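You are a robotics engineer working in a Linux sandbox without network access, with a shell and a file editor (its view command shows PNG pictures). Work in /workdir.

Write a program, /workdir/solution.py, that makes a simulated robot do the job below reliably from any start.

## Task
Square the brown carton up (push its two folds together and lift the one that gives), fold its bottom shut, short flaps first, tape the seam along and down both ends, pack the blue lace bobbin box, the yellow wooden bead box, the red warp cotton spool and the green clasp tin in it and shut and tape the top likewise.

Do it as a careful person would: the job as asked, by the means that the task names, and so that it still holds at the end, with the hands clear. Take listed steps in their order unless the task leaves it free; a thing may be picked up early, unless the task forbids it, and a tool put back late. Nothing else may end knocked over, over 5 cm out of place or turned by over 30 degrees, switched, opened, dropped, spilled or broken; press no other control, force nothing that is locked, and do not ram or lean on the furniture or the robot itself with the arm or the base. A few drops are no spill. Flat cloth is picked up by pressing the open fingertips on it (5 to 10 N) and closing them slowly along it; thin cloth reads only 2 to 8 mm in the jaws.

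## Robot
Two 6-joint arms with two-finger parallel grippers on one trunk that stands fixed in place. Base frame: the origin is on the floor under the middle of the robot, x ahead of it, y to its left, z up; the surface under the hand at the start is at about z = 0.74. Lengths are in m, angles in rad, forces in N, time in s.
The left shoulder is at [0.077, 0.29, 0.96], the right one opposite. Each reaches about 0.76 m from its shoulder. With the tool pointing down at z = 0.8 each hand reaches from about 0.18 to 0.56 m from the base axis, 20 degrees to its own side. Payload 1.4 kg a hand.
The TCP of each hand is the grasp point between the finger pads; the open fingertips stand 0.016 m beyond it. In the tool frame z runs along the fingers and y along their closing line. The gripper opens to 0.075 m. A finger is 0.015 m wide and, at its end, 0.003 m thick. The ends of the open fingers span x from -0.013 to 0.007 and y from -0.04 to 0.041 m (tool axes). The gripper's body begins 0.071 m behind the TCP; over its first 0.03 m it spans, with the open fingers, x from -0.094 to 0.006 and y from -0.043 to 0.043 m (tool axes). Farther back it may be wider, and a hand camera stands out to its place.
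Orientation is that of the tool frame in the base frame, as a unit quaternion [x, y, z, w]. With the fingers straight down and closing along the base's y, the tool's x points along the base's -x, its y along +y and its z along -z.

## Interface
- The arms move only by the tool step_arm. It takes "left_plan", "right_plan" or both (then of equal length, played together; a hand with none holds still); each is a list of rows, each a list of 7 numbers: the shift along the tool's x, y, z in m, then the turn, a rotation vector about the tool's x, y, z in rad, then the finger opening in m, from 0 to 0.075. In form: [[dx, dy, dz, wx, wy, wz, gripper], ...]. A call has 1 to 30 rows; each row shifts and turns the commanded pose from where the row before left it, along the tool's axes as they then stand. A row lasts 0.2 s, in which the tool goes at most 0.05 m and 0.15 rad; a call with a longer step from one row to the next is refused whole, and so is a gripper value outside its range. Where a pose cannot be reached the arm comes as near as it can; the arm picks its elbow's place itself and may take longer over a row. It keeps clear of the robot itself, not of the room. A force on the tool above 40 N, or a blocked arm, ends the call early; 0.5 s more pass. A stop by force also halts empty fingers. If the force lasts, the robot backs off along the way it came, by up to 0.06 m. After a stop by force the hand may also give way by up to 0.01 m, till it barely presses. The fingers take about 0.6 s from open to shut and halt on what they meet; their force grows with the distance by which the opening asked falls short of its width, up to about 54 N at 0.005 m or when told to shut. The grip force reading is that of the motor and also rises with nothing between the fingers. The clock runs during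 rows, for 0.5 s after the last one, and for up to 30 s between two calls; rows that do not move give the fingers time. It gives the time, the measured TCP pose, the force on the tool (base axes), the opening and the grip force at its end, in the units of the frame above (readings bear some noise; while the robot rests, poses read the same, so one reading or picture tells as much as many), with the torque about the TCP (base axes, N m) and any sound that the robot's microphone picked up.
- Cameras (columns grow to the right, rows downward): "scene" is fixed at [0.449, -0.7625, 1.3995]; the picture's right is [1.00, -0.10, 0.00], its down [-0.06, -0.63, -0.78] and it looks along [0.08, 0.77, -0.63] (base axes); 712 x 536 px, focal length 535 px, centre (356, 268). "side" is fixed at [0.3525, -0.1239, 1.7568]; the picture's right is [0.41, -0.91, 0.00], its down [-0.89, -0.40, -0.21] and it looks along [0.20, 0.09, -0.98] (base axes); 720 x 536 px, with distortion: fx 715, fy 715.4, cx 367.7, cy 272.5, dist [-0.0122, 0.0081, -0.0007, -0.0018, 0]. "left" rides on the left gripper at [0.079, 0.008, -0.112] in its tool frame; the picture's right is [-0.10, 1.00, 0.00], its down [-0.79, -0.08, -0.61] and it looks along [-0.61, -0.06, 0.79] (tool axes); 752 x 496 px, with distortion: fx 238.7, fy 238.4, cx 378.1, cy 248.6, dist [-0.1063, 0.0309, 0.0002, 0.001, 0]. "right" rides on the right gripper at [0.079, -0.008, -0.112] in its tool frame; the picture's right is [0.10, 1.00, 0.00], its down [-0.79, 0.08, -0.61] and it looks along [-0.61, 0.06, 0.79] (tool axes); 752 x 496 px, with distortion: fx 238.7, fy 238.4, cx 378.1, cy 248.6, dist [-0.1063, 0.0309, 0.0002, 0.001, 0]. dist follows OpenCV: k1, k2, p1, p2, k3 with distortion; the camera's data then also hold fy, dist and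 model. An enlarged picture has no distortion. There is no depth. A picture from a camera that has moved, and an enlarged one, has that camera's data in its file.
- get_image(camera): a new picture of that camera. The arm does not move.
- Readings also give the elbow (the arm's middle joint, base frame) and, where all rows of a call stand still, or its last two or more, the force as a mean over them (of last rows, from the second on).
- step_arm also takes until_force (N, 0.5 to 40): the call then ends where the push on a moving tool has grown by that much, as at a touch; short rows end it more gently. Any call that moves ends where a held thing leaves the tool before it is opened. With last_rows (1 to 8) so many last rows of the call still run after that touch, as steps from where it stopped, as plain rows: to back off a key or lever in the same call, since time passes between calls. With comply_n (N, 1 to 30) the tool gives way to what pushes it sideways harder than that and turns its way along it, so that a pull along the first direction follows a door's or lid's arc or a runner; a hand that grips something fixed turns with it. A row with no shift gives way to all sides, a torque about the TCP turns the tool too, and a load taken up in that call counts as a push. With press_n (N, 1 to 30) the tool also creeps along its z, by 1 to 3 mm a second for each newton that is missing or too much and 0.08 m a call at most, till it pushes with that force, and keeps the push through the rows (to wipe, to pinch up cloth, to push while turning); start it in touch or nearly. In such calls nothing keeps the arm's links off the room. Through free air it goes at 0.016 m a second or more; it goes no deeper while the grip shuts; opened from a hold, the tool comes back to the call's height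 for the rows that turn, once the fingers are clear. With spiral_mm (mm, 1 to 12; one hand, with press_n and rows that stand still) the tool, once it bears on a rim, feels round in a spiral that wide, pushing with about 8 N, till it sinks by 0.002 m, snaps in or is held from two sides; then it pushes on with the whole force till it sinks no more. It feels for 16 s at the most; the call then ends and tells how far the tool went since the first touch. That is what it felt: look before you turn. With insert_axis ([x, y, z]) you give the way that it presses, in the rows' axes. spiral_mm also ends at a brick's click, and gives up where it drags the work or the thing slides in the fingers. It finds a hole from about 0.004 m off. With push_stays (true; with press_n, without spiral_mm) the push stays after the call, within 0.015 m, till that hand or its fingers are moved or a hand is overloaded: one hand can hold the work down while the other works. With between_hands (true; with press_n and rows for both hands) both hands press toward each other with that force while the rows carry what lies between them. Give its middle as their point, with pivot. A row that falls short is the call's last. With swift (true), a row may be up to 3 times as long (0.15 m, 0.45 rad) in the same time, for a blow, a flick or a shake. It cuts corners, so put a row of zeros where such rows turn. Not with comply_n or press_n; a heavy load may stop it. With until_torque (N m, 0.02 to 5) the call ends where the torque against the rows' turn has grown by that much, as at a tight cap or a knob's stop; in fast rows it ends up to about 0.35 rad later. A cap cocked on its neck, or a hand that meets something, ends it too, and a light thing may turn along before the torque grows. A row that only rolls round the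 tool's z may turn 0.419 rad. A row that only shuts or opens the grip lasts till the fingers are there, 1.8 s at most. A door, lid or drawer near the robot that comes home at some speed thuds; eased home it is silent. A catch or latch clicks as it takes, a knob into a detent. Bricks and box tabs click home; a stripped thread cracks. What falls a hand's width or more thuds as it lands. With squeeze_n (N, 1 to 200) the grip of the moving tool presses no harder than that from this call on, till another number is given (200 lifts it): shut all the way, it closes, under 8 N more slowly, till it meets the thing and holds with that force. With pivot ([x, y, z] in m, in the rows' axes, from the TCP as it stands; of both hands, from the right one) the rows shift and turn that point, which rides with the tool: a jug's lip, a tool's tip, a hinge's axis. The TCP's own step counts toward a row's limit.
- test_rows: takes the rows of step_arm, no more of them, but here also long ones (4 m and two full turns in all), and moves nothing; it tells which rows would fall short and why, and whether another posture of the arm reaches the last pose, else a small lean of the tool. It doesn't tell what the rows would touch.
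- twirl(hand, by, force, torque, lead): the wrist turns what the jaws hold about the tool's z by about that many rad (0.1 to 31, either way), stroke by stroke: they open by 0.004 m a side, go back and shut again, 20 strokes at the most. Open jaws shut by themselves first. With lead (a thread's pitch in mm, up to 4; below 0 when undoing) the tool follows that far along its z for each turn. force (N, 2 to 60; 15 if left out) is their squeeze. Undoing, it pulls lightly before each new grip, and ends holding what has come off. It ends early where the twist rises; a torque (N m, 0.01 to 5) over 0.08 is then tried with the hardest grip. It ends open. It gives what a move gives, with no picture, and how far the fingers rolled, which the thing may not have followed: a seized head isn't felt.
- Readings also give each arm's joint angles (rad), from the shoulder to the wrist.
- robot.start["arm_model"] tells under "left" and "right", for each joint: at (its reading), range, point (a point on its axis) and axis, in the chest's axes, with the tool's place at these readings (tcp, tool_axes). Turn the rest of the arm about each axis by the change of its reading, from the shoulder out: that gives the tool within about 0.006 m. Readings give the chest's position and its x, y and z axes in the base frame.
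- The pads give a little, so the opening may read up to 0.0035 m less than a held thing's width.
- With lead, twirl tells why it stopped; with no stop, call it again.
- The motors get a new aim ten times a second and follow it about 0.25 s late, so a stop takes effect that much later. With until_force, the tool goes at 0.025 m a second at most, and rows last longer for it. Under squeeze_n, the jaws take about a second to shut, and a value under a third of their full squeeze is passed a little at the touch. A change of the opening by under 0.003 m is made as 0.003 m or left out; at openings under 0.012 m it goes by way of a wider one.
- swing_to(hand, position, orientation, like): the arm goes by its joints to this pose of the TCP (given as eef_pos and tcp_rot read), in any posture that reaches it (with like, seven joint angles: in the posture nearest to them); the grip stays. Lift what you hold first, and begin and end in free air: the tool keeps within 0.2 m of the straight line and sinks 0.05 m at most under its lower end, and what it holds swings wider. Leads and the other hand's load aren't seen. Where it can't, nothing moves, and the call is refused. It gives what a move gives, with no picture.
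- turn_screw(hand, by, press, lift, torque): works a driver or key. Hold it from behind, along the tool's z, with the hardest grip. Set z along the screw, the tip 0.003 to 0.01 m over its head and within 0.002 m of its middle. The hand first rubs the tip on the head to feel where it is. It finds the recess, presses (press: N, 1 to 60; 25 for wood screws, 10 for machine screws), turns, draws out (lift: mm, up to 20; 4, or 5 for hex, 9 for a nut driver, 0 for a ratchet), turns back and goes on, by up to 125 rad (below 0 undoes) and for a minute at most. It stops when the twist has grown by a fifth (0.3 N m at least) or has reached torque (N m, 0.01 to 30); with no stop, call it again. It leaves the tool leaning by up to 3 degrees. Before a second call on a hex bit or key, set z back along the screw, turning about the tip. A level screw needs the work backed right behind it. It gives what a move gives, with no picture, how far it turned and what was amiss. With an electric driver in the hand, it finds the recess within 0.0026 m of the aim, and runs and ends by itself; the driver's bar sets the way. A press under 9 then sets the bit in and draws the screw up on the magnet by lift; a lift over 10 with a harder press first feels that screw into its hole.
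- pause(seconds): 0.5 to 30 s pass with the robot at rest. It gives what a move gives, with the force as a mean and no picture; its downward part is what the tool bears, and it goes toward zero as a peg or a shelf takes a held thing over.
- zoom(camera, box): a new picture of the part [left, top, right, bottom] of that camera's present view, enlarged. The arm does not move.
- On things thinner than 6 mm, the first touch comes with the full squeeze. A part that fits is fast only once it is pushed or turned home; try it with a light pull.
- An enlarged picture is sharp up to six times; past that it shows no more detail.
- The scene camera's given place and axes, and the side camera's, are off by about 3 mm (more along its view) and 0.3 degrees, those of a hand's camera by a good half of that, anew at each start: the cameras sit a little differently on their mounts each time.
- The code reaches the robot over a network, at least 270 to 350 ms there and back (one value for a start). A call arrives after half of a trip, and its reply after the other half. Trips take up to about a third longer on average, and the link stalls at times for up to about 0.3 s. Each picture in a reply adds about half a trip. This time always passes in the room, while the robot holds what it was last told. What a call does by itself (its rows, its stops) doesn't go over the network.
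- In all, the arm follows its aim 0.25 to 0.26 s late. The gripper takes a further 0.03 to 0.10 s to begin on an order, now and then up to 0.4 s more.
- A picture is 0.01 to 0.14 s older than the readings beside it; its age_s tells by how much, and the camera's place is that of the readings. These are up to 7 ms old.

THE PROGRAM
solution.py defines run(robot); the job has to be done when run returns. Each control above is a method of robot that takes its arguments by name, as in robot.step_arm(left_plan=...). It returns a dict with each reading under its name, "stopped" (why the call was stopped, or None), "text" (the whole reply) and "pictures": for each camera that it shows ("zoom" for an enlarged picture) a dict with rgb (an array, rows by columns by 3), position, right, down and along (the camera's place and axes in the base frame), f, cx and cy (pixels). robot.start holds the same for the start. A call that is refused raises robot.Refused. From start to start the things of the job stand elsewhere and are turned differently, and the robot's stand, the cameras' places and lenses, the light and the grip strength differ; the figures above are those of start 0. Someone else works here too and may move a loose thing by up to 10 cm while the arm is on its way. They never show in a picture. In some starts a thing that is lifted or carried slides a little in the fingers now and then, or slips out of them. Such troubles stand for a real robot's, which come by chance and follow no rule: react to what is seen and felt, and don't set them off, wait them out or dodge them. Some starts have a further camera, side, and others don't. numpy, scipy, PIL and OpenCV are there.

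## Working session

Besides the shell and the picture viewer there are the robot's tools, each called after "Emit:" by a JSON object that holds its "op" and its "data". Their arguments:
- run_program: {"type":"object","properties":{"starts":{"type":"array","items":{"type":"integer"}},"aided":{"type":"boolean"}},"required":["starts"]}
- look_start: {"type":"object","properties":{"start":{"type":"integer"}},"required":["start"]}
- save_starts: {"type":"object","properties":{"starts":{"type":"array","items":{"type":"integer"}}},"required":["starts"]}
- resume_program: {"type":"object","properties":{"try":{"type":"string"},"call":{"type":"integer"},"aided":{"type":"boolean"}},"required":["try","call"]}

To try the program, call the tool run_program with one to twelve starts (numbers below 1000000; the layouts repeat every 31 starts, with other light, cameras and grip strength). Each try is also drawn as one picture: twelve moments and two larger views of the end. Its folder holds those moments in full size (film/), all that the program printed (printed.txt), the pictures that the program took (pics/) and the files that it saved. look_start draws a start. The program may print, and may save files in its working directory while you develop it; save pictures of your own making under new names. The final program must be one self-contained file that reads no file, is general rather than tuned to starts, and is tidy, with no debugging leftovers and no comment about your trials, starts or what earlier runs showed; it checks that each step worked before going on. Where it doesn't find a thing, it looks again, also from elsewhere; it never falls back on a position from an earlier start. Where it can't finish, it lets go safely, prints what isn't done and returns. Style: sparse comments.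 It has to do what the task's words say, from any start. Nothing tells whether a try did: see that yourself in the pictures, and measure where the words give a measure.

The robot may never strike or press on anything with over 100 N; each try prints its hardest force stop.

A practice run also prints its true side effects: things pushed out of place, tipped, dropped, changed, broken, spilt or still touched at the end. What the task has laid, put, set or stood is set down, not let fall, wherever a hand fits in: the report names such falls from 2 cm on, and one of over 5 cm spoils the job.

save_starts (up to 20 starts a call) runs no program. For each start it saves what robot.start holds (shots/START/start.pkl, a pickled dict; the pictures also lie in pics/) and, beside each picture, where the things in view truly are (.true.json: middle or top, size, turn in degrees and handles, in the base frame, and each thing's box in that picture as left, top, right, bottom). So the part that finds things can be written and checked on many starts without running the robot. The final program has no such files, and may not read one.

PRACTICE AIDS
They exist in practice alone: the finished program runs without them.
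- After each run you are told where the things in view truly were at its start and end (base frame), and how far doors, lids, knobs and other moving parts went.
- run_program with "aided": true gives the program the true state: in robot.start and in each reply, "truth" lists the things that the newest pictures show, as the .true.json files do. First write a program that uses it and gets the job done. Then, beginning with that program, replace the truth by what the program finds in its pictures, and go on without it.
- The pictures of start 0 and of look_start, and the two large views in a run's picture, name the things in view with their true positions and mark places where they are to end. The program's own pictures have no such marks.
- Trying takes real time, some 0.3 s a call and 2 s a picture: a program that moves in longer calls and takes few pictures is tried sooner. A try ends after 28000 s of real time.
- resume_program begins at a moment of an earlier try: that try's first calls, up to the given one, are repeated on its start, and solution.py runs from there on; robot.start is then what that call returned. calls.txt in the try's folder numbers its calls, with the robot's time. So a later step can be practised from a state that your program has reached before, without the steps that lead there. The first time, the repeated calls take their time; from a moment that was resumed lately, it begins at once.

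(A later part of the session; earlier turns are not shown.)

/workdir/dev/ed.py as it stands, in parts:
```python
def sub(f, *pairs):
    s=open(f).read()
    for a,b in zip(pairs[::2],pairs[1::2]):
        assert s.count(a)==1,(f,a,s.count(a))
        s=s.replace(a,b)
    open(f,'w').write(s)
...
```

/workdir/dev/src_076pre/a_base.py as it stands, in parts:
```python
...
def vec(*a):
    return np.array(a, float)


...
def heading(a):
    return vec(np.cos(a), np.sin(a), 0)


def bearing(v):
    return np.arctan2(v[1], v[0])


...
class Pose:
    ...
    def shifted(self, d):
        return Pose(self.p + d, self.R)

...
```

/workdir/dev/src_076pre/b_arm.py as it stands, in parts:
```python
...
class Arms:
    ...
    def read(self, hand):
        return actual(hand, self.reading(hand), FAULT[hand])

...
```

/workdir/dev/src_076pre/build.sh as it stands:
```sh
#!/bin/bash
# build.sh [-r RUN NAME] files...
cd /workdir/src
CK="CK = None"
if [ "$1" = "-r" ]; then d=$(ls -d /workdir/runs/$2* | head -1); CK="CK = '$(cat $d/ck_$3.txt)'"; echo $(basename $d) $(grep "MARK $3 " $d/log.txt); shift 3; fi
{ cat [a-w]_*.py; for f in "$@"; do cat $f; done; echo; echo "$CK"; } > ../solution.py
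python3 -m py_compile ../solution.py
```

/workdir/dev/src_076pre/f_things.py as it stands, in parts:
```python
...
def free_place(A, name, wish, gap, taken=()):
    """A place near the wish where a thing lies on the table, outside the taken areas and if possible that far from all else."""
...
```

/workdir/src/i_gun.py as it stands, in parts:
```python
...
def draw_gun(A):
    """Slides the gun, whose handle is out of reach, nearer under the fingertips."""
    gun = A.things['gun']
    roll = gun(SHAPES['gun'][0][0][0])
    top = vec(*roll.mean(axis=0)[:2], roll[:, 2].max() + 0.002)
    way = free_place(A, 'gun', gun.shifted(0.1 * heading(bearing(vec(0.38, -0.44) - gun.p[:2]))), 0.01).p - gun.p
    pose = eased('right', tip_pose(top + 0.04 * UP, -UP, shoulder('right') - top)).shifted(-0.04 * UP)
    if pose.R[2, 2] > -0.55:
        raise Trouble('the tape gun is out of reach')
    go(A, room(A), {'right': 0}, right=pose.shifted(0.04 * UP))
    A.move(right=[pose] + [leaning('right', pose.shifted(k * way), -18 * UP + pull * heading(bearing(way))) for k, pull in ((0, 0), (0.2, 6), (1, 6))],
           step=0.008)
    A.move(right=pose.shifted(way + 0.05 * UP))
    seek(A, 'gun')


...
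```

View /tmp/m.png

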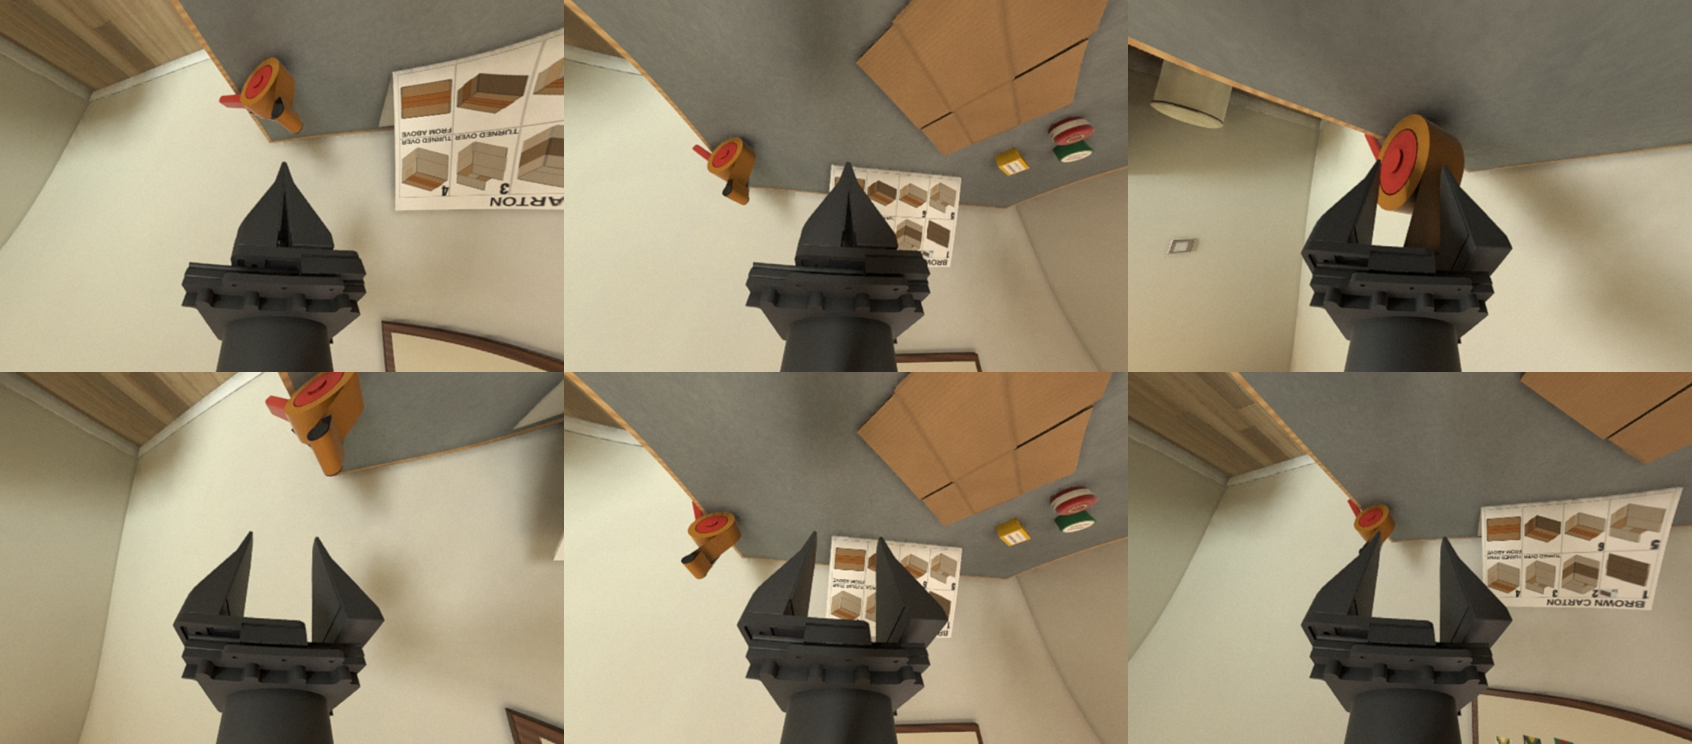

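```bash
cd /workdir/src; python3 - <<'E'
exec(open('/workdir/dev/ed.py').read())
sub('i_gun.py', """    top = vec(*roll.mean(axis=0)[:2], roll[:, 2].max() + 0.002)
    way = free_place(A, 'gun', gun.shifted(0.1 * heading(bearing(vec(0.38, -0.44) - gun.p[:2]))), 0.01).p - gun.p
""", """    way = free_place(A, 'gun', gun.shifted(0.1 * heading(bearing(vec(0.38, -0.44) - gun.p[:2]))), 0.01).p - gun.p
    top = vec(*roll.mean(axis=0)[:2], roll[:, 2].max() + 0.002) - 0.08 * way
""")
E
cat f_things.py f_carton.py i_tape.py k_pack.py
```

```text
# ---------------------------------------------------------------- loose things

def seek(A, name):
    """Looks for a thing around its last place, then all over the table."""
    last = [A.things.pop(name).p] if name in A.things else []
    for target in last + [vec(0.48, y, TABLE) for y in (0.18, -0.45, -0.1)]:
        hand = min(HANDS, key=lambda h: abs(target[1] - shoulder(h)[1]))
        rest(A, other(hand))
        go(A, room(A), **{hand: watching(hand, target + 0.06 * UP, 0.24, rad(35))})
        pose = find(look_all(A), name, A.things)
        if pose:
            A.things[name] = pose
            return
    raise Trouble(f'the {name} is nowhere to be seen')


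def whereabouts(A, name):
    if name not in A.things:
        seek(A, name)
    return A.things[name]


def spot(A, name, *cameras):
    """Measures a thing's place anew; tells whether it is about where it was."""
    before = A.things[name]
    pose, fit = locate(A.look(*cameras), SHAPES[name], before, (0.012, 1e-3 if name in ROUND else 0.15))
    log('   spot', name, numbers(before), numbers(pose), round(fit.support, 2), int(fit.hits.sum()), true_of(A, name))
    if fit.support > 0.4:
        A.things[name] = pose
    else:
        seek(A, name)
    return fit.support > 0.4 and pose.near(before, 0.014, 12)


def take(A, hand, name, width, pose, opening):
    """Grips a thing after a last look at it; gives the pose of the grip."""
    grip = A.things[name].inv() * pose
    go(A, room(A), {hand: opening}, **{hand: eased(hand, pose.back(0.075), rad(3))})
    if not spot(A, name, hand):
        raise Trouble(f'the {name} has moved')
    pose = A.things[name] * grip
    A.move(**{hand: pose.back(0.035)})
    error = np.clip(A.read(hand).p - A.cmd[hand].p, -0.006, 0.006)
    A.move(**{hand: pose.shifted(-0.7 * error)}, step=0.015, rest=1)
    A.jaws(hand, 0, 30 if name in ROUND else 12 if name in ITEMS else 200)
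    if not -0.008 < A.opening(hand) - width < 0.018:
        raise Trouble(f'the fingers missed the {name}')
    A.held[hand] = name, width, pose, opening
    return pose


def release(A, hand, pose):
    opening = A.held.pop(hand)[3]
    A.load[hand] = NOTHING
    A.jaws(hand, opening)
    A.move(**{hand: eased(hand, pose.back(0.075), rad(3))})


def set_down(A, hand, pose):
    """Lowers the load till the table bears it; it may hang lower in the fingers than it was taken."""
    for height, step in (0.02, 0.025), (0.009, 0.011), (-0.001, 0.007):
        A.move(**{hand: pose.shifted(height * UP)}, step=step, rest=int(height < 0))
        if A.read(hand).p[2] > A.cmd[hand].p[2] + 0.0065:
            break
    release(A, hand, pose)


def outline_points(name, pose):
    centre, half = bounds(pose, SHAPES[name])
    grid = np.mgrid[-1:1:9j, -1:1:5j, 0:1].reshape(3, -1).T
    return np.column_stack([centre(grid * half)[:, :2], np.full(len(grid), TABLE + 0.005), np.zeros(len(grid))])


def free_place(A, name, wish, gap, taken=()):
    """A place near the wish where a thing lies on the table, outside the taken areas and if possible that far from all else."""
    boxes, best, least = room(A, name), None, 1.0
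    for shift in sorted(np.mgrid[-0.24:0.25:0.015, -0.24:0.25:0.015, 0:1].reshape(3, -1).T, key=np.linalg.norm):
        points, far = outline_points(name, wish.shifted(shift)), np.linalg.norm(shift)
        if far < least and np.percentile(A.inland(points), 15) > 0.016 and all(clear_of_box(points, *box) > 0.014 for box in taken):
            lack = max(0, 1 - min(clear_of_box(points, *box) for box in boxes) / gap)
            if lack < 0.55 and far + 0.12 * lack < least:
                best, least = wish.shifted(shift), far + 0.12 * lack
    if best is None:
        raise Trouble(f'the table has no room for the {name}')
    return best


def hardship(hand, pose, opening, boxes, gap=0.006):
    """Zero for a pose well within reach and clear of everything, one at the limit of either."""
    clear = clear_of_room(arm_balls(hand, pose, opening), boxes)
    return max(0, 1 - margin(hand, [pose]) / rad(9)) ** 2 + max(0, 1 - clear / gap) ** 2


def item_grip(name, pitch, depth, along=0.0):
    R = frame(mix(-UP, heading(0), pitch), -heading(0))
    return Pose(vec(along, 0, ITEMS[name][1][2] - depth) + R @ (0.003, 0, -0.008), R)


def plan_shift(A, hand, name, goal):
    """The easiest way to move an item; a box that lies awkwardly far out is taken askew."""
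    _, width, height = ITEMS[name][1]
    boxes = room(A, name)
    resting = arm_balls(other(hand), rest_pose(other(hand)), OPEN)

    def way(spin, pitch, side, askew, opening, depth, swing):
        start = A.things[name].turned(UP, spin if name in ROUND else np.pi * round(spin / np.pi))
        grip, pad, end = item_grip(name, pitch, depth), start((0, 0, height - depth)), goal.turned(UP, swing)
        return start, (start * grip).turned(start.R[:, 0], side, pad).turned(UP, askew, pad), end, end * grip

    def cost(spin, pitch, side, askew, opening, depth, swing):
        start, pick, _, put = way(spin, pitch, side, askew, opening, depth, swing)
        wishes = pitch / 1.2, side / 0.3, askew / 0.4, (0.018 - depth) / 0.02, loose * wrap(swing, np.pi) / 0.6
        poses = put, put.back(0.075), pick.back(0.075)
        apart = min(clear_of_balls(arm_balls(hand, p, opening), resting) for p in poses[1:])
        return (np.square(wishes).sum() + 3 * max(0, 1 - apart / 0.035) ** 2 + 3 * sum(hardship(hand, p, opening, boxes) for p in poses)
                + 3 * hardship(hand, pick, opening, boxes + [bounds(start, SHAPES[name])]))

    loose = name not in ROUND
    x, price = cheapest(cost, (-np.pi, np.pi), (-0.5, 1.05), (-0.4 * loose, 0.4 * loose), (-0.55 * loose, 0.55 * loose),
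                        (width + 0.012, min(OPEN, width + 0.03)), (0.008, 0.02), (-np.pi, np.pi))
    log('   plan', hand, name, numbers(A.things[name])[:2].round(2), goal.p[:2].round(2), np.degrees(x[[1, 2, 3, 6]]).round(), x[4:6], round(price, 2))
    return price, *way(*x)[1:], x[4]


def shift_item(A, name, goals):
    width = ITEMS[name][1][1]
    for _ in range(4):
        plans = {h: plan_shift(A, h, name, goals[h]) for h in HANDS}
        hand = min(HANDS, key=lambda h: plans[h][0] + 0.2 * SIDE[h])
        _, pick, end, put, opening = plans[hand]
        rest(A, other(hand))
        pick, start = take(A, hand, name, width, pick, opening), A.things[name]
        if A.opening(hand) < width + 0.004:
            break
        # Caught by its corners only, it is drawn nearer over the table.
        A.things[name] = free_place(A, name, start.shifted(0.07 * heading(bearing(shoulder(hand) - start.p))), 0.008)
        pick = pick.shifted(A.things[name].p - start.p)
        A.move(**{hand: pick}, step=0.012)
        release(A, hand, pick)
        spot(A, name, hand)
    else:
        raise Trouble(f'the {name} gives no hold')
    A.load[hand] = item_balls(name, put.inv() * end)
    A.move(**{hand: eased(hand, pick.shifted(0.065 * UP), rad(3))})
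    go(A, room(A, name), **{hand: eased(hand, put.shifted(0.065 * UP), rad(3))})
    set_down(A, hand, put)
    A.things[name] = end
    spot(A, name, hand)


def item_balls(name, pose):
    length, width, height = ITEMS[name][1]
    return placed(pose, np.array([(x, 0, height / 2, 0.55 * width) for x in np.linspace(-0.5, 0.5, 3) * (length - width)]))


def rest_pose(hand):
    return watching(hand, vec(0.47, -0.285 * SIDE[hand], TABLE), 0.26, rad(25))


def rest(A, hand):
    if not A.cmd[hand].near(rest_pose(hand), 0.02, 10):
        go(A, room(A), **{hand: rest_pose(hand)})


# ---------------------------------------------------------------- watching the carton

class Carton:
    """The opened carton: its pose, its skew and the angles of the flaps at both ends."""

    def __init__(self, pose, skew=0.0, upper=(0, 0, 0, 0), lower=(0, 0, 0, 0)):
        self.pose, self.skew, self.upper, self.lower = pose, skew, np.array(upper, float), np.array(lower, float)
        self.middle = pose((0, 0, -0.05))
        self.place = on_table((*self.middle[:2], bearing(pose.R[:, 1]) - np.pi / 2))
        self.tilt = np.arctan2(self.place.R[:, 0] @ pose.R[:, 2], pose.R[2, 2])
        self.support = 0.0

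    def parts(self):
        return moved(self.pose, open_carton(self.skew, self.upper, self.lower))

    def bounds(self):
        return bounds(self.pose, open_carton(self.skew, self.upper, self.lower))

    def panels(self):
        """Boxes for the walls and the flaps."""
        walls = [(flat_pose((0, 0, -0.05), 0).shifted(s * vec(*at, 0)), vec(*half, 0.05)) for s in (1, -1)
                 for at, half in (((0.07, 0), (0.0015, 0.1)), ((0, 0.1), (0.07, 0.0015)))]
        return [(self.pose * pose, half) for pose, half in walls + flaps(1, self.upper) + flaps(-1, self.lower)]

    def resting(self, place, tilt):
        """This carton on the table, its middle over the place, rolled about the seam's direction."""
        pose = place * Pose((0, 0, 0), rot_y(tilt)) * flat_pose((0, 0, 0.05), 0)
        lowest = pose(np.vstack(open_carton(self.skew, self.upper, self.lower)[0][0]))[:, 2].min()
        return Carton(pose.shifted((TABLE - lowest) * UP), self.skew, self.upper, self.lower)

    def other_end(self):
        return Carton(self.pose * Pose((0, 0, -0.1), rot_y(np.pi)), -self.skew, self.lower[[1, 0, 2, 3]], self.upper[[1, 0, 2, 3]])

    def fitted(self, views, loose=0.06, hanging=False):
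        def carton(x):
            pose = self.pose.turned(self.pose.R[:, 1], x[4]).turned(UP, x[3], self.middle).shifted(x[:3])
            return Carton(pose, x[5], x[6:10], x[10:])
        spread = (0.008, 0.008, 0.008, 0.06, 0.2, 0.04) if hanging else (0.012, 0.012, 1e-4, 0.08, 1e-4, 0.04)
        fit = Fit(views, lambda x: carton(x).parts(), np.r_[np.zeros(5), self.skew, self.upper, self.lower],
                  np.r_[spread, loose * np.ones(4), np.where(self.lower > 1, 1e-4, 0.04)]).solve()
        found = carton(fit.x)
        found.support = fit.support
        log('   carton', numbers(found.place), np.degrees([found.place.yaw, found.tilt, found.skew, *found.upper, *found.lower]).round(),
            round(fit.support, 2))
        return found

    def sought(self, views):
        """This carton where its bulk best covers what is brown in the views."""
        points = np.dstack([GRID[::3, ::3], np.full(GRID[::3, ::3].shape[:2], TABLE + 0.08)]).reshape(-1, 3)
        points = points[np.linalg.norm(points - self.middle, axis=1) < 0.42]
        seen = [points[v.sees(points)] for v in views]
        brown = [np.where(CARD.covers(v.colours(p)), 1, -1) for v, p in zip(views, seen)]
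        planes = np.unique(ConvexHull(self.place.inv()(np.vstack(self.parts()[0][0]))).equations.round(3), axis=0)

        def cost(*x):
            back = on_table(x).inv()
            return -sum(b[np.isfinite(struck(planes, back(v.pose.p), (p - v.pose.p) @ back.R.T))].sum() for v, p, b in zip(views, seen, brown))
        here = numbers(self.place)
        return self.resting(on_table(cheapest(cost, *zip(here - (0.16, 0.16, 1), here + (0.16, 0.16, 1)))[0]), self.tilt)

    def variants(self, which, angle):
        """This carton with one or both of two upper flaps at another angle."""
        return [Carton(self.pose, self.skew, np.where(np.isin(range(4), some), angle, self.upper), self.lower)
                for some in (which[:1], which[1:], which)]

    def short_flaps_down(self, view):
        """Where an upright short flap would be, a look along the seam meets the dark inside or the table."""
        def gone(y):
            points = self.pose(np.mgrid[-0.055:0.055:12j, y:y:1j, 0.012:0.058:12j].reshape(3, -1).T)
            colours = view.colours(points[view.sees(points)])
            if len(colours) < 50:
                return False
            dark, light = np.percentile(colours[:, 0] + 0.05, (5, 95))
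            log('   gone', round(CARD.covers(colours).mean(), 2), round(light / dark, 1))
            return CARD.covers(colours).mean() < 0.5 or light > 5 * dark
        return gone(0.1) and gone(-0.1)

    def taped(self, views, percentile):
        """How much redder the carton is along the seam than beside it: on top, and down both ends."""
        def contrast(points, normal, aside):
            lines = [self.pose(vec(*points) + (x + aside, 0, 0)) for x in (-0.048, -0.011, 0.011, 0.048)]
            best = np.full(len(points), -1.0)
            for v in views:
                if unit(v.pose.p - lines[1].mean(axis=0)) @ self.pose.R @ normal > 0.35:
                    red = np.array([np.log(v.colours(line) + 0.03) @ (1, -1, 0) for line in lines])
                    seen = np.all([v.sees(line) for line in lines], axis=0)
                    best[seen] = np.maximum(best, red[1:3].min(axis=0) - red[::3].min(axis=0))[seen]
            return np.percentile(best, percentile)
        faces = [([(0, y, 0.002) for y in np.linspace(-0.085, 0.085, 12)], UP)]
        faces += [([(0, s * 0.1015, z) for z in np.linspace(-0.04, -0.01, 8)], vec(0, s, 0)) for s in (1, -1)]
        return vec(*[max(contrast(*face, aside) for aside in (-0.008, 0, 0.008)) for face in faces])


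def watching(hand, target, distance=0.25, lean=rad(38), aside=0.0):
    out = heading(bearing(target - shoulder(hand)) + aside)
    R = frame(mix(-UP, out, lean), -out)
    return eased(hand, Pose(target - R @ (-0.01, 0, distance), R))


def bounds(pose, parts):
    corners = np.vstack([s for solids, _, _ in parts for s in solids])
    return Pose(pose((corners.min(axis=0) + corners.max(axis=0)) / 2), pose.R), np.ptp(corners, axis=0) / 2


def room(A, *without):
    """Boxes that the hands keep clear of."""
    boxes = [PLATFORM, WALL] + A.leaflet + [bounds(pose, SHAPES[name]) for name, pose in A.things.items() if name not in without]
    return boxes + ([A.carton.bounds()] if A.carton and 'carton' not in without else [])


def look_all(A):
    return A.look(*HANDS, *A.fixed)


def step_back(A, target, aside=0.0):
    go(A, room(A), left=watching('left', target, 0.28, rad(48), rad(-20) + aside), right=watching('right', target, aside=rad(8) + aside),
       grip={h: OPEN for h in HANDS})


def inspect(A, loose=0.06):
    """Steps back from the opened carton and measures it; searches for it if it is not as supposed."""
    def merit(carton):
        return carton.support + 0.15 * (carton.lower.max() > 1 and (carton.other_end().taped(views, 40) > 0.1).any())

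    guesses, views = [A.carton] + A.doubts, []
    for aside, enough in (0, 0.49), (rad(25), 0.46), (rad(-20), 0.42):
        step_back(A, A.carton.middle, aside)
        views += look_all(A)
        found = max((g.fitted(views, loose) for g in guesses), key=merit)
        if found.support < 0.6:
            found = max([g.sought(views).fitted(views, loose).fitted(views, loose) for g in guesses] + [found], key=merit)
        if found.support > enough:
            A.carton, A.doubts = found, []
            truth(A)
            return views
    raise Trouble('the carton is not seen clearly')


def approach(A, grip, **poses):
    """Brings the hands near the opened carton, and makes sure that it is still there."""
    go(A, room(A), grip, **poses)
    found = A.carton.fitted(look_all(A))
    if found.support < 0.35 or not found.place.near(A.carton.place, 0.015, 8):
        raise Trouble('the carton has moved')
    return found


# ---------------------------------------------------------------- taping

def gun_pose(roller, along, lean):
    """The gun upright over its roller, its handle leaning back from the way it goes."""
    down, side = -mix(UP, along, rad(lean)), np.cross(UP, along)
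    return Pose(roller, np.column_stack([down, np.cross(side, down), side]))


def taper(box, y, z, lean, force=(0, 0), x=0.0):
    roller = box((x, y, z))
    gun = gun_pose(roller, box.R[:, 1], lean)
    return leaning('right', leaning('right', gun * WORK_GRIP, 5.3 * UP, gun((-0.11, 0.05, 0))), box.R @ (0, *force), roller)


def hold_pose(box, z, y=0.075, force=0.0, against=0.0):
    return leaning('left', box * tip_pose((0, y, z), (0, -np.tan(rad(42)), -1), (0, 1, 0)), -force * UP - against * box.R[:, 1])


def keep_pose(box, z, force=0.0, y=0.04):
    return leaning('left', box * tip_pose((0.05, y, z), (-1, -0.9, -1), (0, 1, 0)), -force * UP)


def tape(A):
    """The left hand holds the flaps down; the gun goes up one end, along the seam and down the other end."""
    box, shift = A.carton.pose, vec(0, 0, A.sink)
    at = lambda *a, **k: taper(box * flat_pose(shift, 0), *a, **k)
    roller = lambda: box.inv()((A.read('right') * WORK_GRIP.inv()).p)
    hold = lambda against: hold_pose(box, 0.006, force=16, against=against)
    seat = take_gun(A)
    approach(A, {'left': 0.06}, left=hold_pose(box, 0.08))
    A.move(left=hold_pose(box, 0.045), step=0.012)
    A.move(left=[hold_pose(box, z, force=f) for z, f in ((0.035, 3), (0.02, 7), (0.006, 14))], step=0.008)
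    A.carton.upper[:2] = np.pi / 2
    go(A, room(A, 'gun'), right=at(-0.17, -0.04, 0, x=-0.03))
    check_seat(A, seat)
    A.move([hold(0), hold(0), hold(5)], [at(-0.135, -0.062, 0), at(-0.115, -0.062, 0), at(-0.115, -0.062, 0, (7, 0))], step=0.008, rest=4)
    where(A)
    shift[1] = np.clip(roller()[1] + 0.11, -0.008, 0.008)
    A.move(right=[at(-0.115, z, 0, (7, 1)) for z in (-0.055, -0.02)], step=0.004)
    A.move([hold(5), hold(4), hold(3), hold(1), hold(0)], [at(-0.115, -0.01, 0, (7, 1))]
           + [at(-0.103 - 0.012 * np.cos(a), 0.003 + 0.011 * np.sin(a), 5, (6 - 5 * np.sin(a), -7 * np.sin(a))) for a in rad([0, 30, 60, 90])]
           + [at(-0.02, 0.013, 10, (0.5, -8))], step=0.008)
    A.sink = shift[2] = np.clip(roller()[2] - 0.019, -0.006, 0) * (roller()[1] > -0.06)
    where(A)
    A.move(left=[hold_pose(box, 0.006, force=3), hold_pose(box, 0.03, 0.08)], step=0.012)
    A.move(left=keep_pose(box, 0.03), grip={'left': 0})
    A.move(left=[keep_pose(box, 0.005), keep_pose(box, 0.003, 12)], step=0.008)
    A.move(right=[at(0.04, 0.013, 15, (0.5, -7)), at(0.09, 0.013, 20, (0.5, -6)), at(0.108, 0.013, 25, (0, -2)), at(0.13, 0.008, 35),
                  at(0.13, -0.015, 58)], step=0.009)
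    A.move(right=[at(0.113, -0.015, 58), at(0.113, -0.015, 58, (-4, 0)), at(0.113, -0.06, 58, (-4, -0.5))], step=0.008)
    where(A)
    A.heard = ''
    for lean in 42, 36, 31, 26:
        A.move(right=at(0.113, -0.06, lean, (-3, 0)), step=0.008)
        if 'snap' in A.heard:
            break
    A.move([keep_pose(box, 0.003, 6), keep_pose(box, 0.005), keep_pose(box, 0.05).back(0.05)],
           [at(0.14, -0.055, 40), at(0.15, 0, 30), at(0.13, 0.06, 20)], step=0.015)
    rest(A, 'left')
    lay_gun(A)


# ---------------------------------------------------------------- packing

STAGE = on_table((0.405, 0.055, rad(8)))
FLOOR = -0.099
# Where in the carton each item is lowered, and how far it is then slid along the seam.
SLOTS = dict(zip(ITEMS, ((0.012, 0.015, 0), (-0.014, 0.046, 0.011), (-0.012, -0.022, 0.015), (-0.004, -0.063, 0))))


def contents(A, *without):
    return [bounds(A.carton.pose * pose, SHAPES[name]) for name, pose in A.packed.items() if name not in without]


def plan_pack(A, name):
    """The right hand's grip that suits both the item where it lies and a free place in the carton."""
    length, width, height = ITEMS[name][1]
    *wish, slide = SLOTS[name]
    outside = room(A, name, 'carton') + A.carton.panels()[:8]
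    inside = A.carton.panels()[:8] + contents(A)
    opening = min(OPEN, width + 0.024)
    corners = item_shape(name)
    rim = np.column_stack([np.vstack([corners, (corners + np.roll(corners, 2, axis=0)) / 2]), np.zeros(2 * len(corners))])

    def way(spin, pitch, depth, along, lean, x, y, swing):
        start = A.things[name].turned(UP, spin if name in ROUND else np.pi * round(spin / np.pi))
        grip = item_grip(name, pitch, depth, along * (length - width))
        slot = A.carton.pose * flat_pose((x, y, FLOOR), np.copysign(np.pi / 2, y) + swing)
        end = slot.turned(slot.R[:, 0], lean)
        return slot, start * grip, end.shifted((slot.p[2] - end(corners)[:, 2].min()) * UP) * grip

    def cost(spin, pitch, depth, along, lean, x, y, swing):
        slot, pick, put = way(spin, pitch, depth, along, lean, x, y, swing)
        wishes = (0.018 - depth) / 0.02, along / 2, lean / 0.4, (x - wish[0]) / 0.03, (y - wish[1]) / 0.03, swing / 0.5
        gap = min(clear_of_box(placed(slot, rim), *box) for box in inside)
        return (np.square(wishes).sum() + max(0, 1 - gap / 0.012) ** 2
                + sum(hardship('right', pose, opening, outside, 0.012) for pose in (pick, pick.back(0.075)))
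                + hardship('right', put.shifted(slide * A.carton.pose.R[:, 1]), width + 0.004, inside, 0.008))

    x, price = cheapest(cost, (-np.pi, np.pi), (-0.55, 0.65), (0.01, 0.02), (-0.8, 0.8), (-0.2, 0.2), (-0.03, 0.03), (-0.07, 0.07), (-0.3, 0.3))
    log('   pack', name, np.degrees(x[[0, 1, 4, 7]]).round(), x[[2, 3, 5, 6]], round(price, 2))
    return price, *way(*x), opening


def over_carton(A, pose):
    return eased('right', A.carton.pose * pose.shifted(0.195 * UP), rad(3))


def find_packed(A, name, *guesses):
    """Looks for the item on the carton's floor, and notes its place if it is there."""
    def coloured(fit):
        outline = views[1].project(A.carton.pose(slot(fit.x)(item_shape(name))))
        inside = cv2.fillConvexPoly(np.zeros(views[1].rgb.shape[:2], np.uint8), cv2.convexHull(np.rint(outline).astype(np.int32)), 1)
        return ITEMS[name][0].covers(views[1].rgb[inside > 0] / views[1].grey).sum() > 0.025 * inside.sum()

    slot = lambda x: flat_pose((*x[:2], FLOOR), x[2])
    views = look_all(A)
    carton = A.carton.fitted(views)
    A.carton = carton if carton.support > 0.45 else A.carton
    hiding = [pose(CUBE * half) for pose, half in A.carton.panels()[:8] + contents(A, name)]
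    parts = lambda x: [(s, paint, hiding) for s, paint, _ in moved(A.carton.pose * slot(x), SHAPES[name])]
    anywhere = np.mgrid[-0.04:0.04:4j, -0.07:0.07:5j, 0:2.4:1j if name in ROUND else 4j].reshape(3, -1).T
    for tries, enough in ([numbers(g) for g in guesses], 0.35), (anywhere, 0.45):
        fits = [Fit(views, parts, x, (0.012, 0.012, 1e-3 if name in ROUND else 0.2)).solve(24) for x in tries]
        fit = max(filter(coloured, fits), key=lambda f: f.support, default=None)
        if fit:
            log('   packed', name, fit.x, round(fit.support, 2), int(fit.hits.sum()), true_of(A, name))
        if fit and fit.support > enough:
            A.packed[name] = slot(fit.x)
            return True
    return False


def shove(A, name, pose):
    """Pushes an item against the far wall, to leave room for the fingers beside it."""
    x, y, _ = pose.p
    half = ITEMS[name][1][1] / 2

    def at(x, height):
        return A.carton.pose * tip_pose((x, y, FLOOR + height), (0.1 + 4.5 * x, 0.15, -1), (0, -1, 0))

    near, far = x - half - 0.014, 0.0685 - 2 * half - 0.001
    A.move(right=at(near, 0.06), grip={'right': 0})
    A.move(right=at(near, 0.012), step=0.015)
    A.move(right=[at(far, 0.012), at(far - 0.008, 0.012), at(0, 0.06)], step=0.01)
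    return flat_pose((0.068 - half, y, FLOOR), np.pi / 2)


def pack(A, name):
    width = ITEMS[name][1][1]
    bring(A, PACKING, 0.035, 12)
    if name not in A.things:
        rest(A, 'left')
        go(A, room(A), right=over_carton(A, flat_pose((0, -0.02, FLOOR), np.pi / 2) * item_grip(name, 0.2, 0.015)))
        if find_packed(A, name):
            return
        seek(A, name)
    stage = free_place(A, name, STAGE, 0.02)
    if np.linalg.norm(A.things[name].p - stage.p) > 0.04 or plan_pack(A, name)[0] > 1:
        shift_item(A, name, {h: stage for h in HANDS})
    rest(A, 'left')
    price, slot, pick, put, opening = plan_pack(A, name)
    if price > 2.5 or np.linalg.norm(A.things[name].p - stage.p) > 0.06:
        raise Trouble(f'the {name} lies awkwardly')
    slot, put = [A.carton.pose.inv() * pose for pose in (slot, put)]
    pick = take(A, 'right', name, width, pick, opening)
    A.load['right'] = item_balls(name, pick.inv() * A.things[name])
    A.move(right=eased('right', pick.shifted(0.09 * UP), rad(3)))
    A.carton = approach(A, None, right=over_carton(A, put))
    box, slide = A.carton.pose, vec(0, SLOTS[name][2], 0)
    del A.things[name]
    A.move(right=[over_carton(A, put), box * put.shifted(0.05 * UP)], step=0.02)
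    A.move(right=box * put.shifted(0.014 * UP), step=0.012)
    error = np.clip(A.read('right').p - A.cmd['right'].p, -0.004, 0.004)
    log('   lowering', error)
    A.move(right=[(box * put.shifted(d)).shifted(-0.7 * error) for d in (0, slide)], step=0.007, rest=1)
    del A.held['right']
    A.load['right'], slot = NOTHING, slot.shifted(slide)
    A.jaws('right', width + 0.006)
    A.move(right=box * put.shifted(slide).back(0.04), step=0.015)
    if not A.packed:
        slot = shove(A, name, slot)
    A.move(right=[eased('right', box * put.shifted(0.1 * UP), rad(3)), over_carton(A, put)])
    A.jaws('right', OPEN)
    if not find_packed(A, name, slot):
        raise Trouble(f'the {name} is not seen in the carton')
```

```bash
cd /workdir/src; cat g_square.py h_fold.py j_turn.py
```

```text
# ---------------------------------------------------------------- squaring

def squaring_place(A):
    """Before the right shoulder, and clear of the leaflet."""
    places = [on_table((0.45 - d, -0.17 + 0.8 * d, rad(3))) for d in np.linspace(0, 0.04, 5)]
    return max(places, key=lambda place: min([0.025] + [clear_of_box(outline_points('carton', place), *box) for box in A.leaflet]))


def see_flat(A):
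    step_back(A, whereabouts(A, 'carton').p)
    spot(A, 'carton', *HANDS, *A.fixed)


def reach_flat(A, grip, **poses):
    go(A, room(A), grip, **poses)
    before = A.things['carton']
    if not spot(A, 'carton', *HANDS, *A.fixed):
        raise Trouble('the flat carton has moved')
    A.things['carton'] = before


def drag(A, goal):
    """Slides the flat carton under two fingertips."""
    start = A.things['carton']
    across = heading(np.pi / 2 + start.yaw - start.toward(goal, 0.5).yaw)
    spots = {h: start.inv()(start.p - SIDE[h] * 0.095 * across + 0.009 * UP) for h in HANDS}

    def pose(h, place, lift=0.0, over=0.0):
        out = unit((place(spots[h]) - shoulder(h)) * (1, 1, 0))
        beyond = over * unit(goal(spots[h]) - start(spots[h]))
        return tip_pose(place(spots[h]) + lift * UP + beyond, mix(-UP, out, leans[h]), -out)

    leans = {h: rad(10) for h in HANDS}
    for h in HANDS:
        while leans[h] < rad(40) and margin(h, [pose(h, p, lift) for p in (start, goal) for lift in (0, 0.06)]) < rad(8):
            leans[h] += rad(4)

    reach_flat(A, {h: 0 for h in HANDS}, **{h: pose(h, start, 0.05) for h in HANDS})
    A.move(*[pose(h, start, 0.002) for h in HANDS])
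    A.move(*[[pose(h, start)] * 5 + [pose(h, start.toward(goal, k / 4)) for k in range(1, 5)] + [pose(h, goal, 0, 0.012)]
             for h in HANDS], step=0.009, press_n=7)
    A.move(*[pose(h, goal, 0.06) for h in HANDS])
    for h in HANDS:
        A.reset(h)
    A.things['carton'] = goal


def square(A):
    """The left hand stops the left fold, the right hand pushes the right one and lifts it over."""
    flat = A.things['carton']
    v, u = flat.R[:, 0], -flat.R[:, 1]
    origin = flat.p - 0.07 * u
    fold_error = 0.0

    def blocker(gap, lift=0.0, tilt=27, push=0.0):
        pose = tip_pose(origin - (gap + 0.103) * u + (lift + 0.001) * UP, mix(-UP, u, rad(tilt)), -v)
        return leaning('left', pose, push * (u - 0.3 * UP))

    def lifter(angle, lean=0, push=0.0, down=0.0, lift=0.0, gap=0.0):
        fold = origin + (0.1 + gap + fold_error) * u + (0.006 + lift) * UP + 0.14 * mix(u, UP, rad(angle))
        z = mix(-UP, u, rad(lean))
        pose = tip_pose(fold + 0.011 * z + 0.0142 * mix(u, UP, rad(lean)), z, u)
        return leaning('right', pose, -push * u - down * UP, fold)

    def squeeze(*rows):
        A.move([blocker(0.01, -0.003, push=0.65 * f) for _, _, f in rows], [lifter(*row) for row in rows], step=0.012, turn=0.05)
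        return np.linalg.norm(A.read('right')((-0.013, 0, 0.01)) - A.read('left')((0, 0, TIP)))

    reach_flat(A, {'left': 0, 'right': 0.045}, left=blocker(0.012, 0.05), right=lifter(2, lift=0.05, gap=0.012))
    A.feel(left=blocker(0.012), right=lifter(2, gap=0.012))
    for lean in -10, -14, -7:
        A.move(blocker(0.012, -0.003), lifter(2, lean, gap=0.012, lift=0.003))
        A.move(right=lifter(2, lean, gap=-0.038 - fold_error, lift=0.003), step=0.008, rest=1)
        fold_error += (A.read('right').p - lifter(2, lean).p) @ u
        shut = squeeze((2, lean, 7), (2, lean, 15), (3, lean, 20))
        closer = shut - squeeze((7, lean, 23), (7, lean - 6, 23), (8, lean + 4, 23), (16, lean, 21), (26, lean, 17), (36, lean, 11))
        log('   closer', fold_error, closer)
        if 0.002 < closer < 0.03:
            break
        if closer > 0.03:
            raise Trouble('the fold slipped from the finger')
        squeeze((26, lean, 10), (14, lean, 10), (4, lean, 8), (3, lean, 0))
        A.move(blocker(0.022, 0.002), lifter(2, lean, gap=0.02, lift=0.01), step=0.012)
    else:
        raise Trouble('the carton does not open')
    squeeze((45, -5, 7))
    plan = (55, -3, 6, 1), (65, 2, 5.5, 3), (75, 8, 5, 6), (85, 12, 4.5, 8)
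    A.move(blocker(0.012, -0.002, 36), [lifter(*row) for row in plan], step=0.015)
    A.move([blocker(0.05, 0.03, 40), blocker(0.13, 0.2, 20)], step=0.04)
    plan = (95, 15, 3.5, 9), (105, 18, 2.5, 9), (115, 20, 1.5, 9), (125, 20, 1, 8), (134, 20, 1, 9)
    A.move(right=[lifter(*row) for row in plan], step=0.012)
    A.pause(4)
    plan = (130, 5), (115, 5), (100, 4), (90, 2)
    A.move(right=[lifter(a, 20, 1, down) for a, down in plan] + [lifter(85, lift=0.06, gap=0.02)], step=0.015)
    del A.things['carton']
    A.carton = Carton(Pose(origin + fold_error * u - 0.05 * v + 0.0715 * UP, frame(-v, UP)))


# ---------------------------------------------------------------- folding the flaps

def taping_place(A):
    """Near the robot, but with the end that the left hand presses on well inside the table's edge."""
    places = [on_table((0.425 + d, -0.145 + 0.7 * d, rad(46 + 75 * d))) for d in np.linspace(0, 0.04, 5)]
    return max(places, key=lambda place: min(A.inland(place((0, 0.075, 0)))[0], 0.04))


def short_pose(box, hand, angle, gap=0.003, push=0.0, arm=0.043, opening=0.065):
    """The inner fingertip behind a short flap at that angle; the outer finger hangs outside the end wall."""
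    s = -SIDE[hand]
    R = frame((np.tan(rad(30)), -s * np.tan(rad(20)), -1), -heading(rad(-10 * s)))
    flap = Pose((0, s * 0.1015, -0.003), rot((1, 0, 0), s * rad(angle)))
    tip = flap((0.015, s * gap, arm))
    pose = box * Pose(tip + s * R[:, 1] * opening / 2, R).back(TIP)
    return leaning(hand, pose, (box * flap).R @ (0, -s * push, 0), box(tip))


def spread(A):
    """Bends both short flaps outward, out of the way of the packing hand."""
    at = lambda h, *a, **k: short_pose(A.carton.pose, h, *a, **k)
    bend = lambda h, a, f: leaning(h, at(h, a, -0.003, -f, 0.052), -SIDE[h] * 3 * np.sin(rad(-a)) ** 2 * A.carton.pose.R[:, 1])
    approach(A, {h: 0.065 for h in HANDS}, **{h: at(h, 0, -0.028, arm=0.095) for h in HANDS})
    plan = (0, 0), (-10, 2.2), (-20, 3.5), (-35, 3.2), (-50, 3), (-70, 3), (-90, 3), (-60, 2), (-90, 3)
    A.move(*[[at(h, 0, -0.028, arm=0.052)] + [bend(h, a, f) for a, f in plan] for h in HANDS], step=0.012, rest=4)
    A.move(*[[at(h, a, -0.003, arm=0.052) for a in (-70, -45)] + [at(h, -20, -0.01, arm=0.095)] for h in HANDS], step=0.02)
    A.carton.upper[2:] = rad(-40)


def fold_short(A, most):
    """Creases each short flap against its end wall, and with both in the fingers brings the carton to the taping place."""
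    box, goal = A.carton.pose, A.carton.resting(A.taping, 0)
    at = lambda h, *a, **k: short_pose(box, h, *a, **k)
    pinch = 0.043 * np.sin(rad(most)) + 0.0042
    shut = lambda h, place: short_pose(place, h, most, 0.0015, opening=pinch)
    plan = (0, 0), (10, 2.5), (20, 4.2), (30, 3.8), (45, 3.5), (60, 3.2), (75, 3.2), (90, 3.3), (115, 3.5)
    against = [max(0, f * np.cos(rad(a))) for a, f in plan]
    if A.carton.upper[2:].min() < rad(-20):
        approach(A, {h: 0.065 for h in HANDS}, **{h: at(h, 0, 0.088, arm=0.02) for h in HANDS})
        A.move(*[[at(h, 0, 0.03, 1, 0.025), at(h, 0, push=2.5), at(h, 20, push=3.5), at(h, 35, push=3.5)] for h in HANDS], step=0.012)
        A.move(at('left', 0, 0.03), [at('right', 0, 0.03), at('right', 0, 0.03, arm=-0.012)], step=0.02)
        A.carton.upper[2:] = 0
    else:
        approach(A, {h: 0.065 for h in HANDS}, left=at('left', 0, 0.03), right=at('right', 0, 0.03, arm=-0.012))
    A.move([at('left', a, push=f) for a, f in plan], [at('right', 0, push=f, arm=-0.012) for f in against], step=0.01)
    A.move(shut('left', box), at('right', 0, 0.02), grip={'left': pinch}, step=0.02, rest=3, squeeze_n=10, loose=True)
    A.move([leaning('left', shut('left', box), -f * box.R[:, 1]) for f in against], [at('right', a, push=f) for a, f in plan],
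           step=0.01, loose=True)
    A.move(right=shut('right', box), grip={'right': pinch}, step=0.02, rest=3, squeeze_n=10, loose=True)
    A.carton, A.carton.upper[2:] = goal, rad(90)
    A.move(*[[shut(h, box.toward(goal.pose, k / 4)) for k in range(5)] for h in HANDS], step=0.01, rest=8, loose=True)
    box = goal.pose
    A.move(*[[at(h, a) for a in (115, 90, 70)] + [at(h, 70).back(0.05)] for h in HANDS], grip={h: 0.065 for h in HANDS},
           step=0.02, squeeze_n=200)


def long_pose(box, hand, angle, gap=0.004, push=0.0, arm=0.053, aside=0.0):
    """The shut fingertips behind a long flap at that angle: the left hand has the far flap, the right hand the near one."""
    s = -SIDE[hand]
    inward, across, roll = rad({'left': (40, -55, 160), 'right': (40, 20, 75)}[hand])
    flap = Pose((s * 0.0715, 0, 0), rot((0, 1, 0), -s * rad(angle)))
    pose = box * tip_pose(flap((s * gap, 0.02, arm)), (-s * np.tan(inward), np.tan(across), -1), heading(roll))
    return leaning(hand, pose, (box * flap).R @ (-s * push, 0, 0) - s * aside * box.R[:, 0])


def fold_long(A):
    box = A.carton.pose
    at = lambda h, *a, **k: long_pose(box, h, *a, **k)
    plan = (0, 0), (10, 3.5), (20, 6), (30, 5.5), (45, 5), (60, 4.5), (75, 4.5), (90, 7)
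    against = [f * np.cos(rad(a)) for a, f in plan]
    brace = lambda f: at('left', 0, push=f, arm=-0.006)
    approach(A, {h: 0 for h in HANDS}, left=at('left', 0, 0.03, arm=0), right=at('right', 0, 0.03))
    A.move([brace(f) for f in against[:2]], [at('right', a, push=f) for a, f in plan[:2]], step=0.01)
    # The flap can catch on the corner of a short one, and then needs a firmer push.
    for force, free in (6, 0.1305), (10, 0.12), (14, 0):
        A.move(brace(force), at('right', 25, push=force), step=0.01, rest=1)
        span = (A.read('left')((0, 0, TIP)) - A.read('right')((0, 0, TIP))) @ box.R[:, 0]
        log('   span', force, round(span, 4))
        if span < free:
            break
    A.move([brace(f) for f in against[3:]], [at('right', a, push=f) for a, f in plan[3:]], step=0.01)
    A.move([at('left', 0, 0.02, arm=0), at('left', 0, 0.02)], at('right', 90, push=9, arm=0.045), step=0.02)
    A.move([at('left', a, push=f) for a, f in plan], [at('right', 90, push=9, arm=0.045, aside=0.6 * f) for f in against], step=0.01)
    A.pause(2)
    log('   long tips', [box.inv()(A.read(h)((0, 0, TIP))) for h in HANDS])
    A.move(*[[at(h, a) for a in (90, 65, 40)] + [at(h, 30, 0.03)] for h in HANDS], step=0.015)
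    A.carton.upper[:2] = rad(51)
    A.doubts = A.carton.variants([0, 1], 0)


# ---------------------------------------------------------------- moving the carton

STANDING = on_table((0.44, -0.13, rad(22)))
TURNING = on_table((0.44, -0.1, rad(-3)))
PACKING = on_table((0.44, -0.19, rad(7)))


def stand_up(A):
    """Lifts the lying carton by the upper flap of its near end and sets it down on its far end."""
    lying, goal = A.carton.pose, A.carton.resting(STANDING, 0)
    edge = Pose(lying((0.0715, 0.03 + 0.07 * A.carton.skew, 0.07)), np.column_stack([-lying.R[:, 2], lying.R[:, 1], UP]))
    z = heading(rad(10))
    grip = edge * tip_pose((0.028, 0, 0), z, np.cross(z, UP)).turned((0, 1, 0), rad(35), (0, 0, 0))
    at = lambda ahead, up: grip.shifted(edge.R @ (ahead, 0, up))

    def hung(tilt):
        hinge = flat_pose((0.0715, 0.03, 0), 0).turned((0, 1, 0), -rad(tilt), (-0.073, 0, TABLE - goal.pose.p[2])).p
        return goal.pose * Pose(hinge - 0.058 * rot_y(rad(80))[:, 0], frame(rot_y(rad(80)) @ z, (0, -1, 0)))

    approach(A, {'right': 0.07}, right=at(-0.05, 0))
    A.move(right=at(0.008, 0), step=0.015)
    A.move(right=at(0.012, 0.025), step=0.008, grip={'right': 0}, rest=3)
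    log('   flap', A.opening('right'))
    A.carton, A.doubts = goal, [A.carton]
    A.move(right=at(0.03, 0.1), step=0.02)
    above = hung(22).shifted(0.02 * UP)
    A.move(right=[A.cmd['right'].toward(above, 0.5).shifted(0.03 * UP), above], step=0.02)
    A.move(right=[hung(tilt) for tilt in (22, 15, 8, 0)], step=0.012, rest=1)
    A.jaws('right', 0.04)
    A.move(right=[eased('right', A.cmd['right'].shifted(d * UP)) for d in (0.03, 0.06)])


def carry(A, place, over=False):
    """Takes the carton by its end walls between two fingertips. To turn it over, they roll a quarter turn; its weight may swing it on."""
    start = A.carton
    pivot = vec(0, 0, -0.02 if start.lower.max() > 1 else -0.05)
    goal = start.resting(place, 0 if over else start.tilt)
    first, last = Pose(start.pose(pivot), start.place.R), Pose(goal.pose(pivot), place.R)
    high = Pose((*last.p[:2], TABLE + 0.14), last.R)
    rolled = lambda axle, angle: axle * Pose((0, 0, 0), rot_y(angle))
    stages = [(first, start), (last, goal)] + [(rolled(axle, np.pi / 2), goal) for axle in (high, last) if over]

    def clamp(hand, stance, axle, gap=0.0, force=0.0):
        steep, slope, spin = stance
        inward = vec(0, SIDE[hand], 0)
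        R = frame(mix(rot_y(slope)[:, 0], inward, steep), inward) @ rot_z(spin)
        corner = max((R @ (x, y, TIP) for x in (-0.013, 0.007) for y in (-0.003, 0.003)), key=inward.dot)
        contact = -(0.102 + gap - 0.0003 * force) * inward
        grip = axle * Pose(contact - corner, R)
        return leaning(hand, grip, axle.R @ inward * force, axle(contact)) if force else grip

    def stance_for(hand):
        boxes = [room(A, 'carton') + carton.panels() for _, carton in stages]

        def cost(*stance):
            poses = [clamp(hand, stance, axle, 0.02) for axle, _ in stages]
            wishes = (stance[0] - 0.85) ** 2 + 0.3 * over * np.cos(stance[2]) ** 2 - 0.4 * margin(hand, poses)
            return wishes + sum(hardship(hand, pose, 0, b, 0.02) for pose, b in zip(poses, boxes))
        stance, price = cheapest(cost, (0.5, 1.15), (-0.2, 1.9), (-2, 4.5))
        log('   stance', hand, np.degrees(stance).round(), round(price, 2))
        return stance

    def hold(*axles, **options):
        A.move(*[[clamp(h, stances[h], axle, 0, 9) for axle in axles] for h in HANDS], step=0.012, turn=0.07, **options)

    stances = {h: stance_for(h) for h in HANDS}
    approach(A, {h: 0 for h in HANDS}, **{h: clamp(h, stances[h], first, 0.035) for h in HANDS})
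    A.carton = goal
    A.move(*[[clamp(h, stances[h], first, *row) for row in ((0.004, 0), (0, 3), (0, 9))] for h in HANDS], step=0.01)
    end = Pose((*last.p[:2], first.p[2]), last.R)
    hold(*[first.toward(end, t).shifted(0.008 * UP) for t in np.linspace(0, 1, 5)])
    if over:
        A.doubts = [start.resting(place, tilt) for tilt in rad([90, 180, -90])]
        hold(*[rolled(high, angle) for angle in np.linspace(0, np.pi / 2, 6)], rest=8)
        views = look_all(A)
        hanging = [Carton(rolled(high, tilt) * flat_pose(-pivot, 0), start.skew, start.upper, start.lower) for tilt in rad(np.arange(-90, 71, 20))]
        tilt = max((c.fitted(views, hanging=True) for c in hanging), key=lambda c: c.support).tilt
        true_box(A)
        A.carton = start.resting(place, 0 if tilt > -0.8 else -np.pi / 2)
        roll = np.clip(np.pi / 2 + A.carton.tilt - tilt, 0, rad(98))
        last = rolled(Pose((*high.p[:2], A.carton.pose(pivot)[2]), high.R), roll)
        hold(rolled(high, roll))
    hold(last.shifted(-0.002 * UP))
    A.move(*[[clamp(h, stances[h], last, *row) for row in ((0, 3), (0.004, 0), (0.035, 0))] for h in HANDS], step=0.008)


def bring(A, place, distance=0.025, degrees=8):
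    """Sees to it that the opened carton stands at the place."""
    aim = numbers(place)
    for again in range(4):
        inspect(A)
        if A.carton.place.near(place, distance, degrees):
            return
        miss = numbers(A.carton.place) - numbers(place)
        aim -= bool(again) * np.clip(miss, (-0.01, -0.01, -0.08), (0.01, 0.01, 0.08))
        carry(A, on_table(aim))
    raise Trouble('the carton does not come to its place')


def upend(A):
    for _ in range(4):
        inspect(A)
        if abs(A.carton.tilt) < 0.5:
            return
        if A.carton.place.near(TURNING, 0.07, 20):
            stand_up(A)
        else:
            carry(A, TURNING)
    raise Trouble('the carton does not stand up')


def change_ends(A):
    A.carton.upper = rad([87, 87, 95, 95])
    A.carton = A.carton.other_end()


def turn_over(A):
    for _ in range(8):
        inspect(A)
        if abs(A.carton.tilt) < 0.5:
            return
        carry(A, TURNING, A.carton.place.near(TURNING, 0.05, 8))
    raise Trouble('the carton does not turn over')
```

```bash
cd /workdir/src; ./build.sh dev.py x_job.py cfg.py; cat cfg.py; grep -n "range(12)" l_job.py; cp -r /workdir/src /workdir/dev/src_081; timeout 200 python3 fake.py 7 2>&1 | tail -3
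```

```text
FIRST, LAST = 0, 99
117:    for _ in range(12):
==== STEP 14 tape the top t 656.6999999999996
==== STEP 15 put the tape gun back t 746.6999999999996
#325 t766 r [351 -289 971] e[0 -0 -0|0 -0 -0] F[0 0 -0] o50.0 ['']
```

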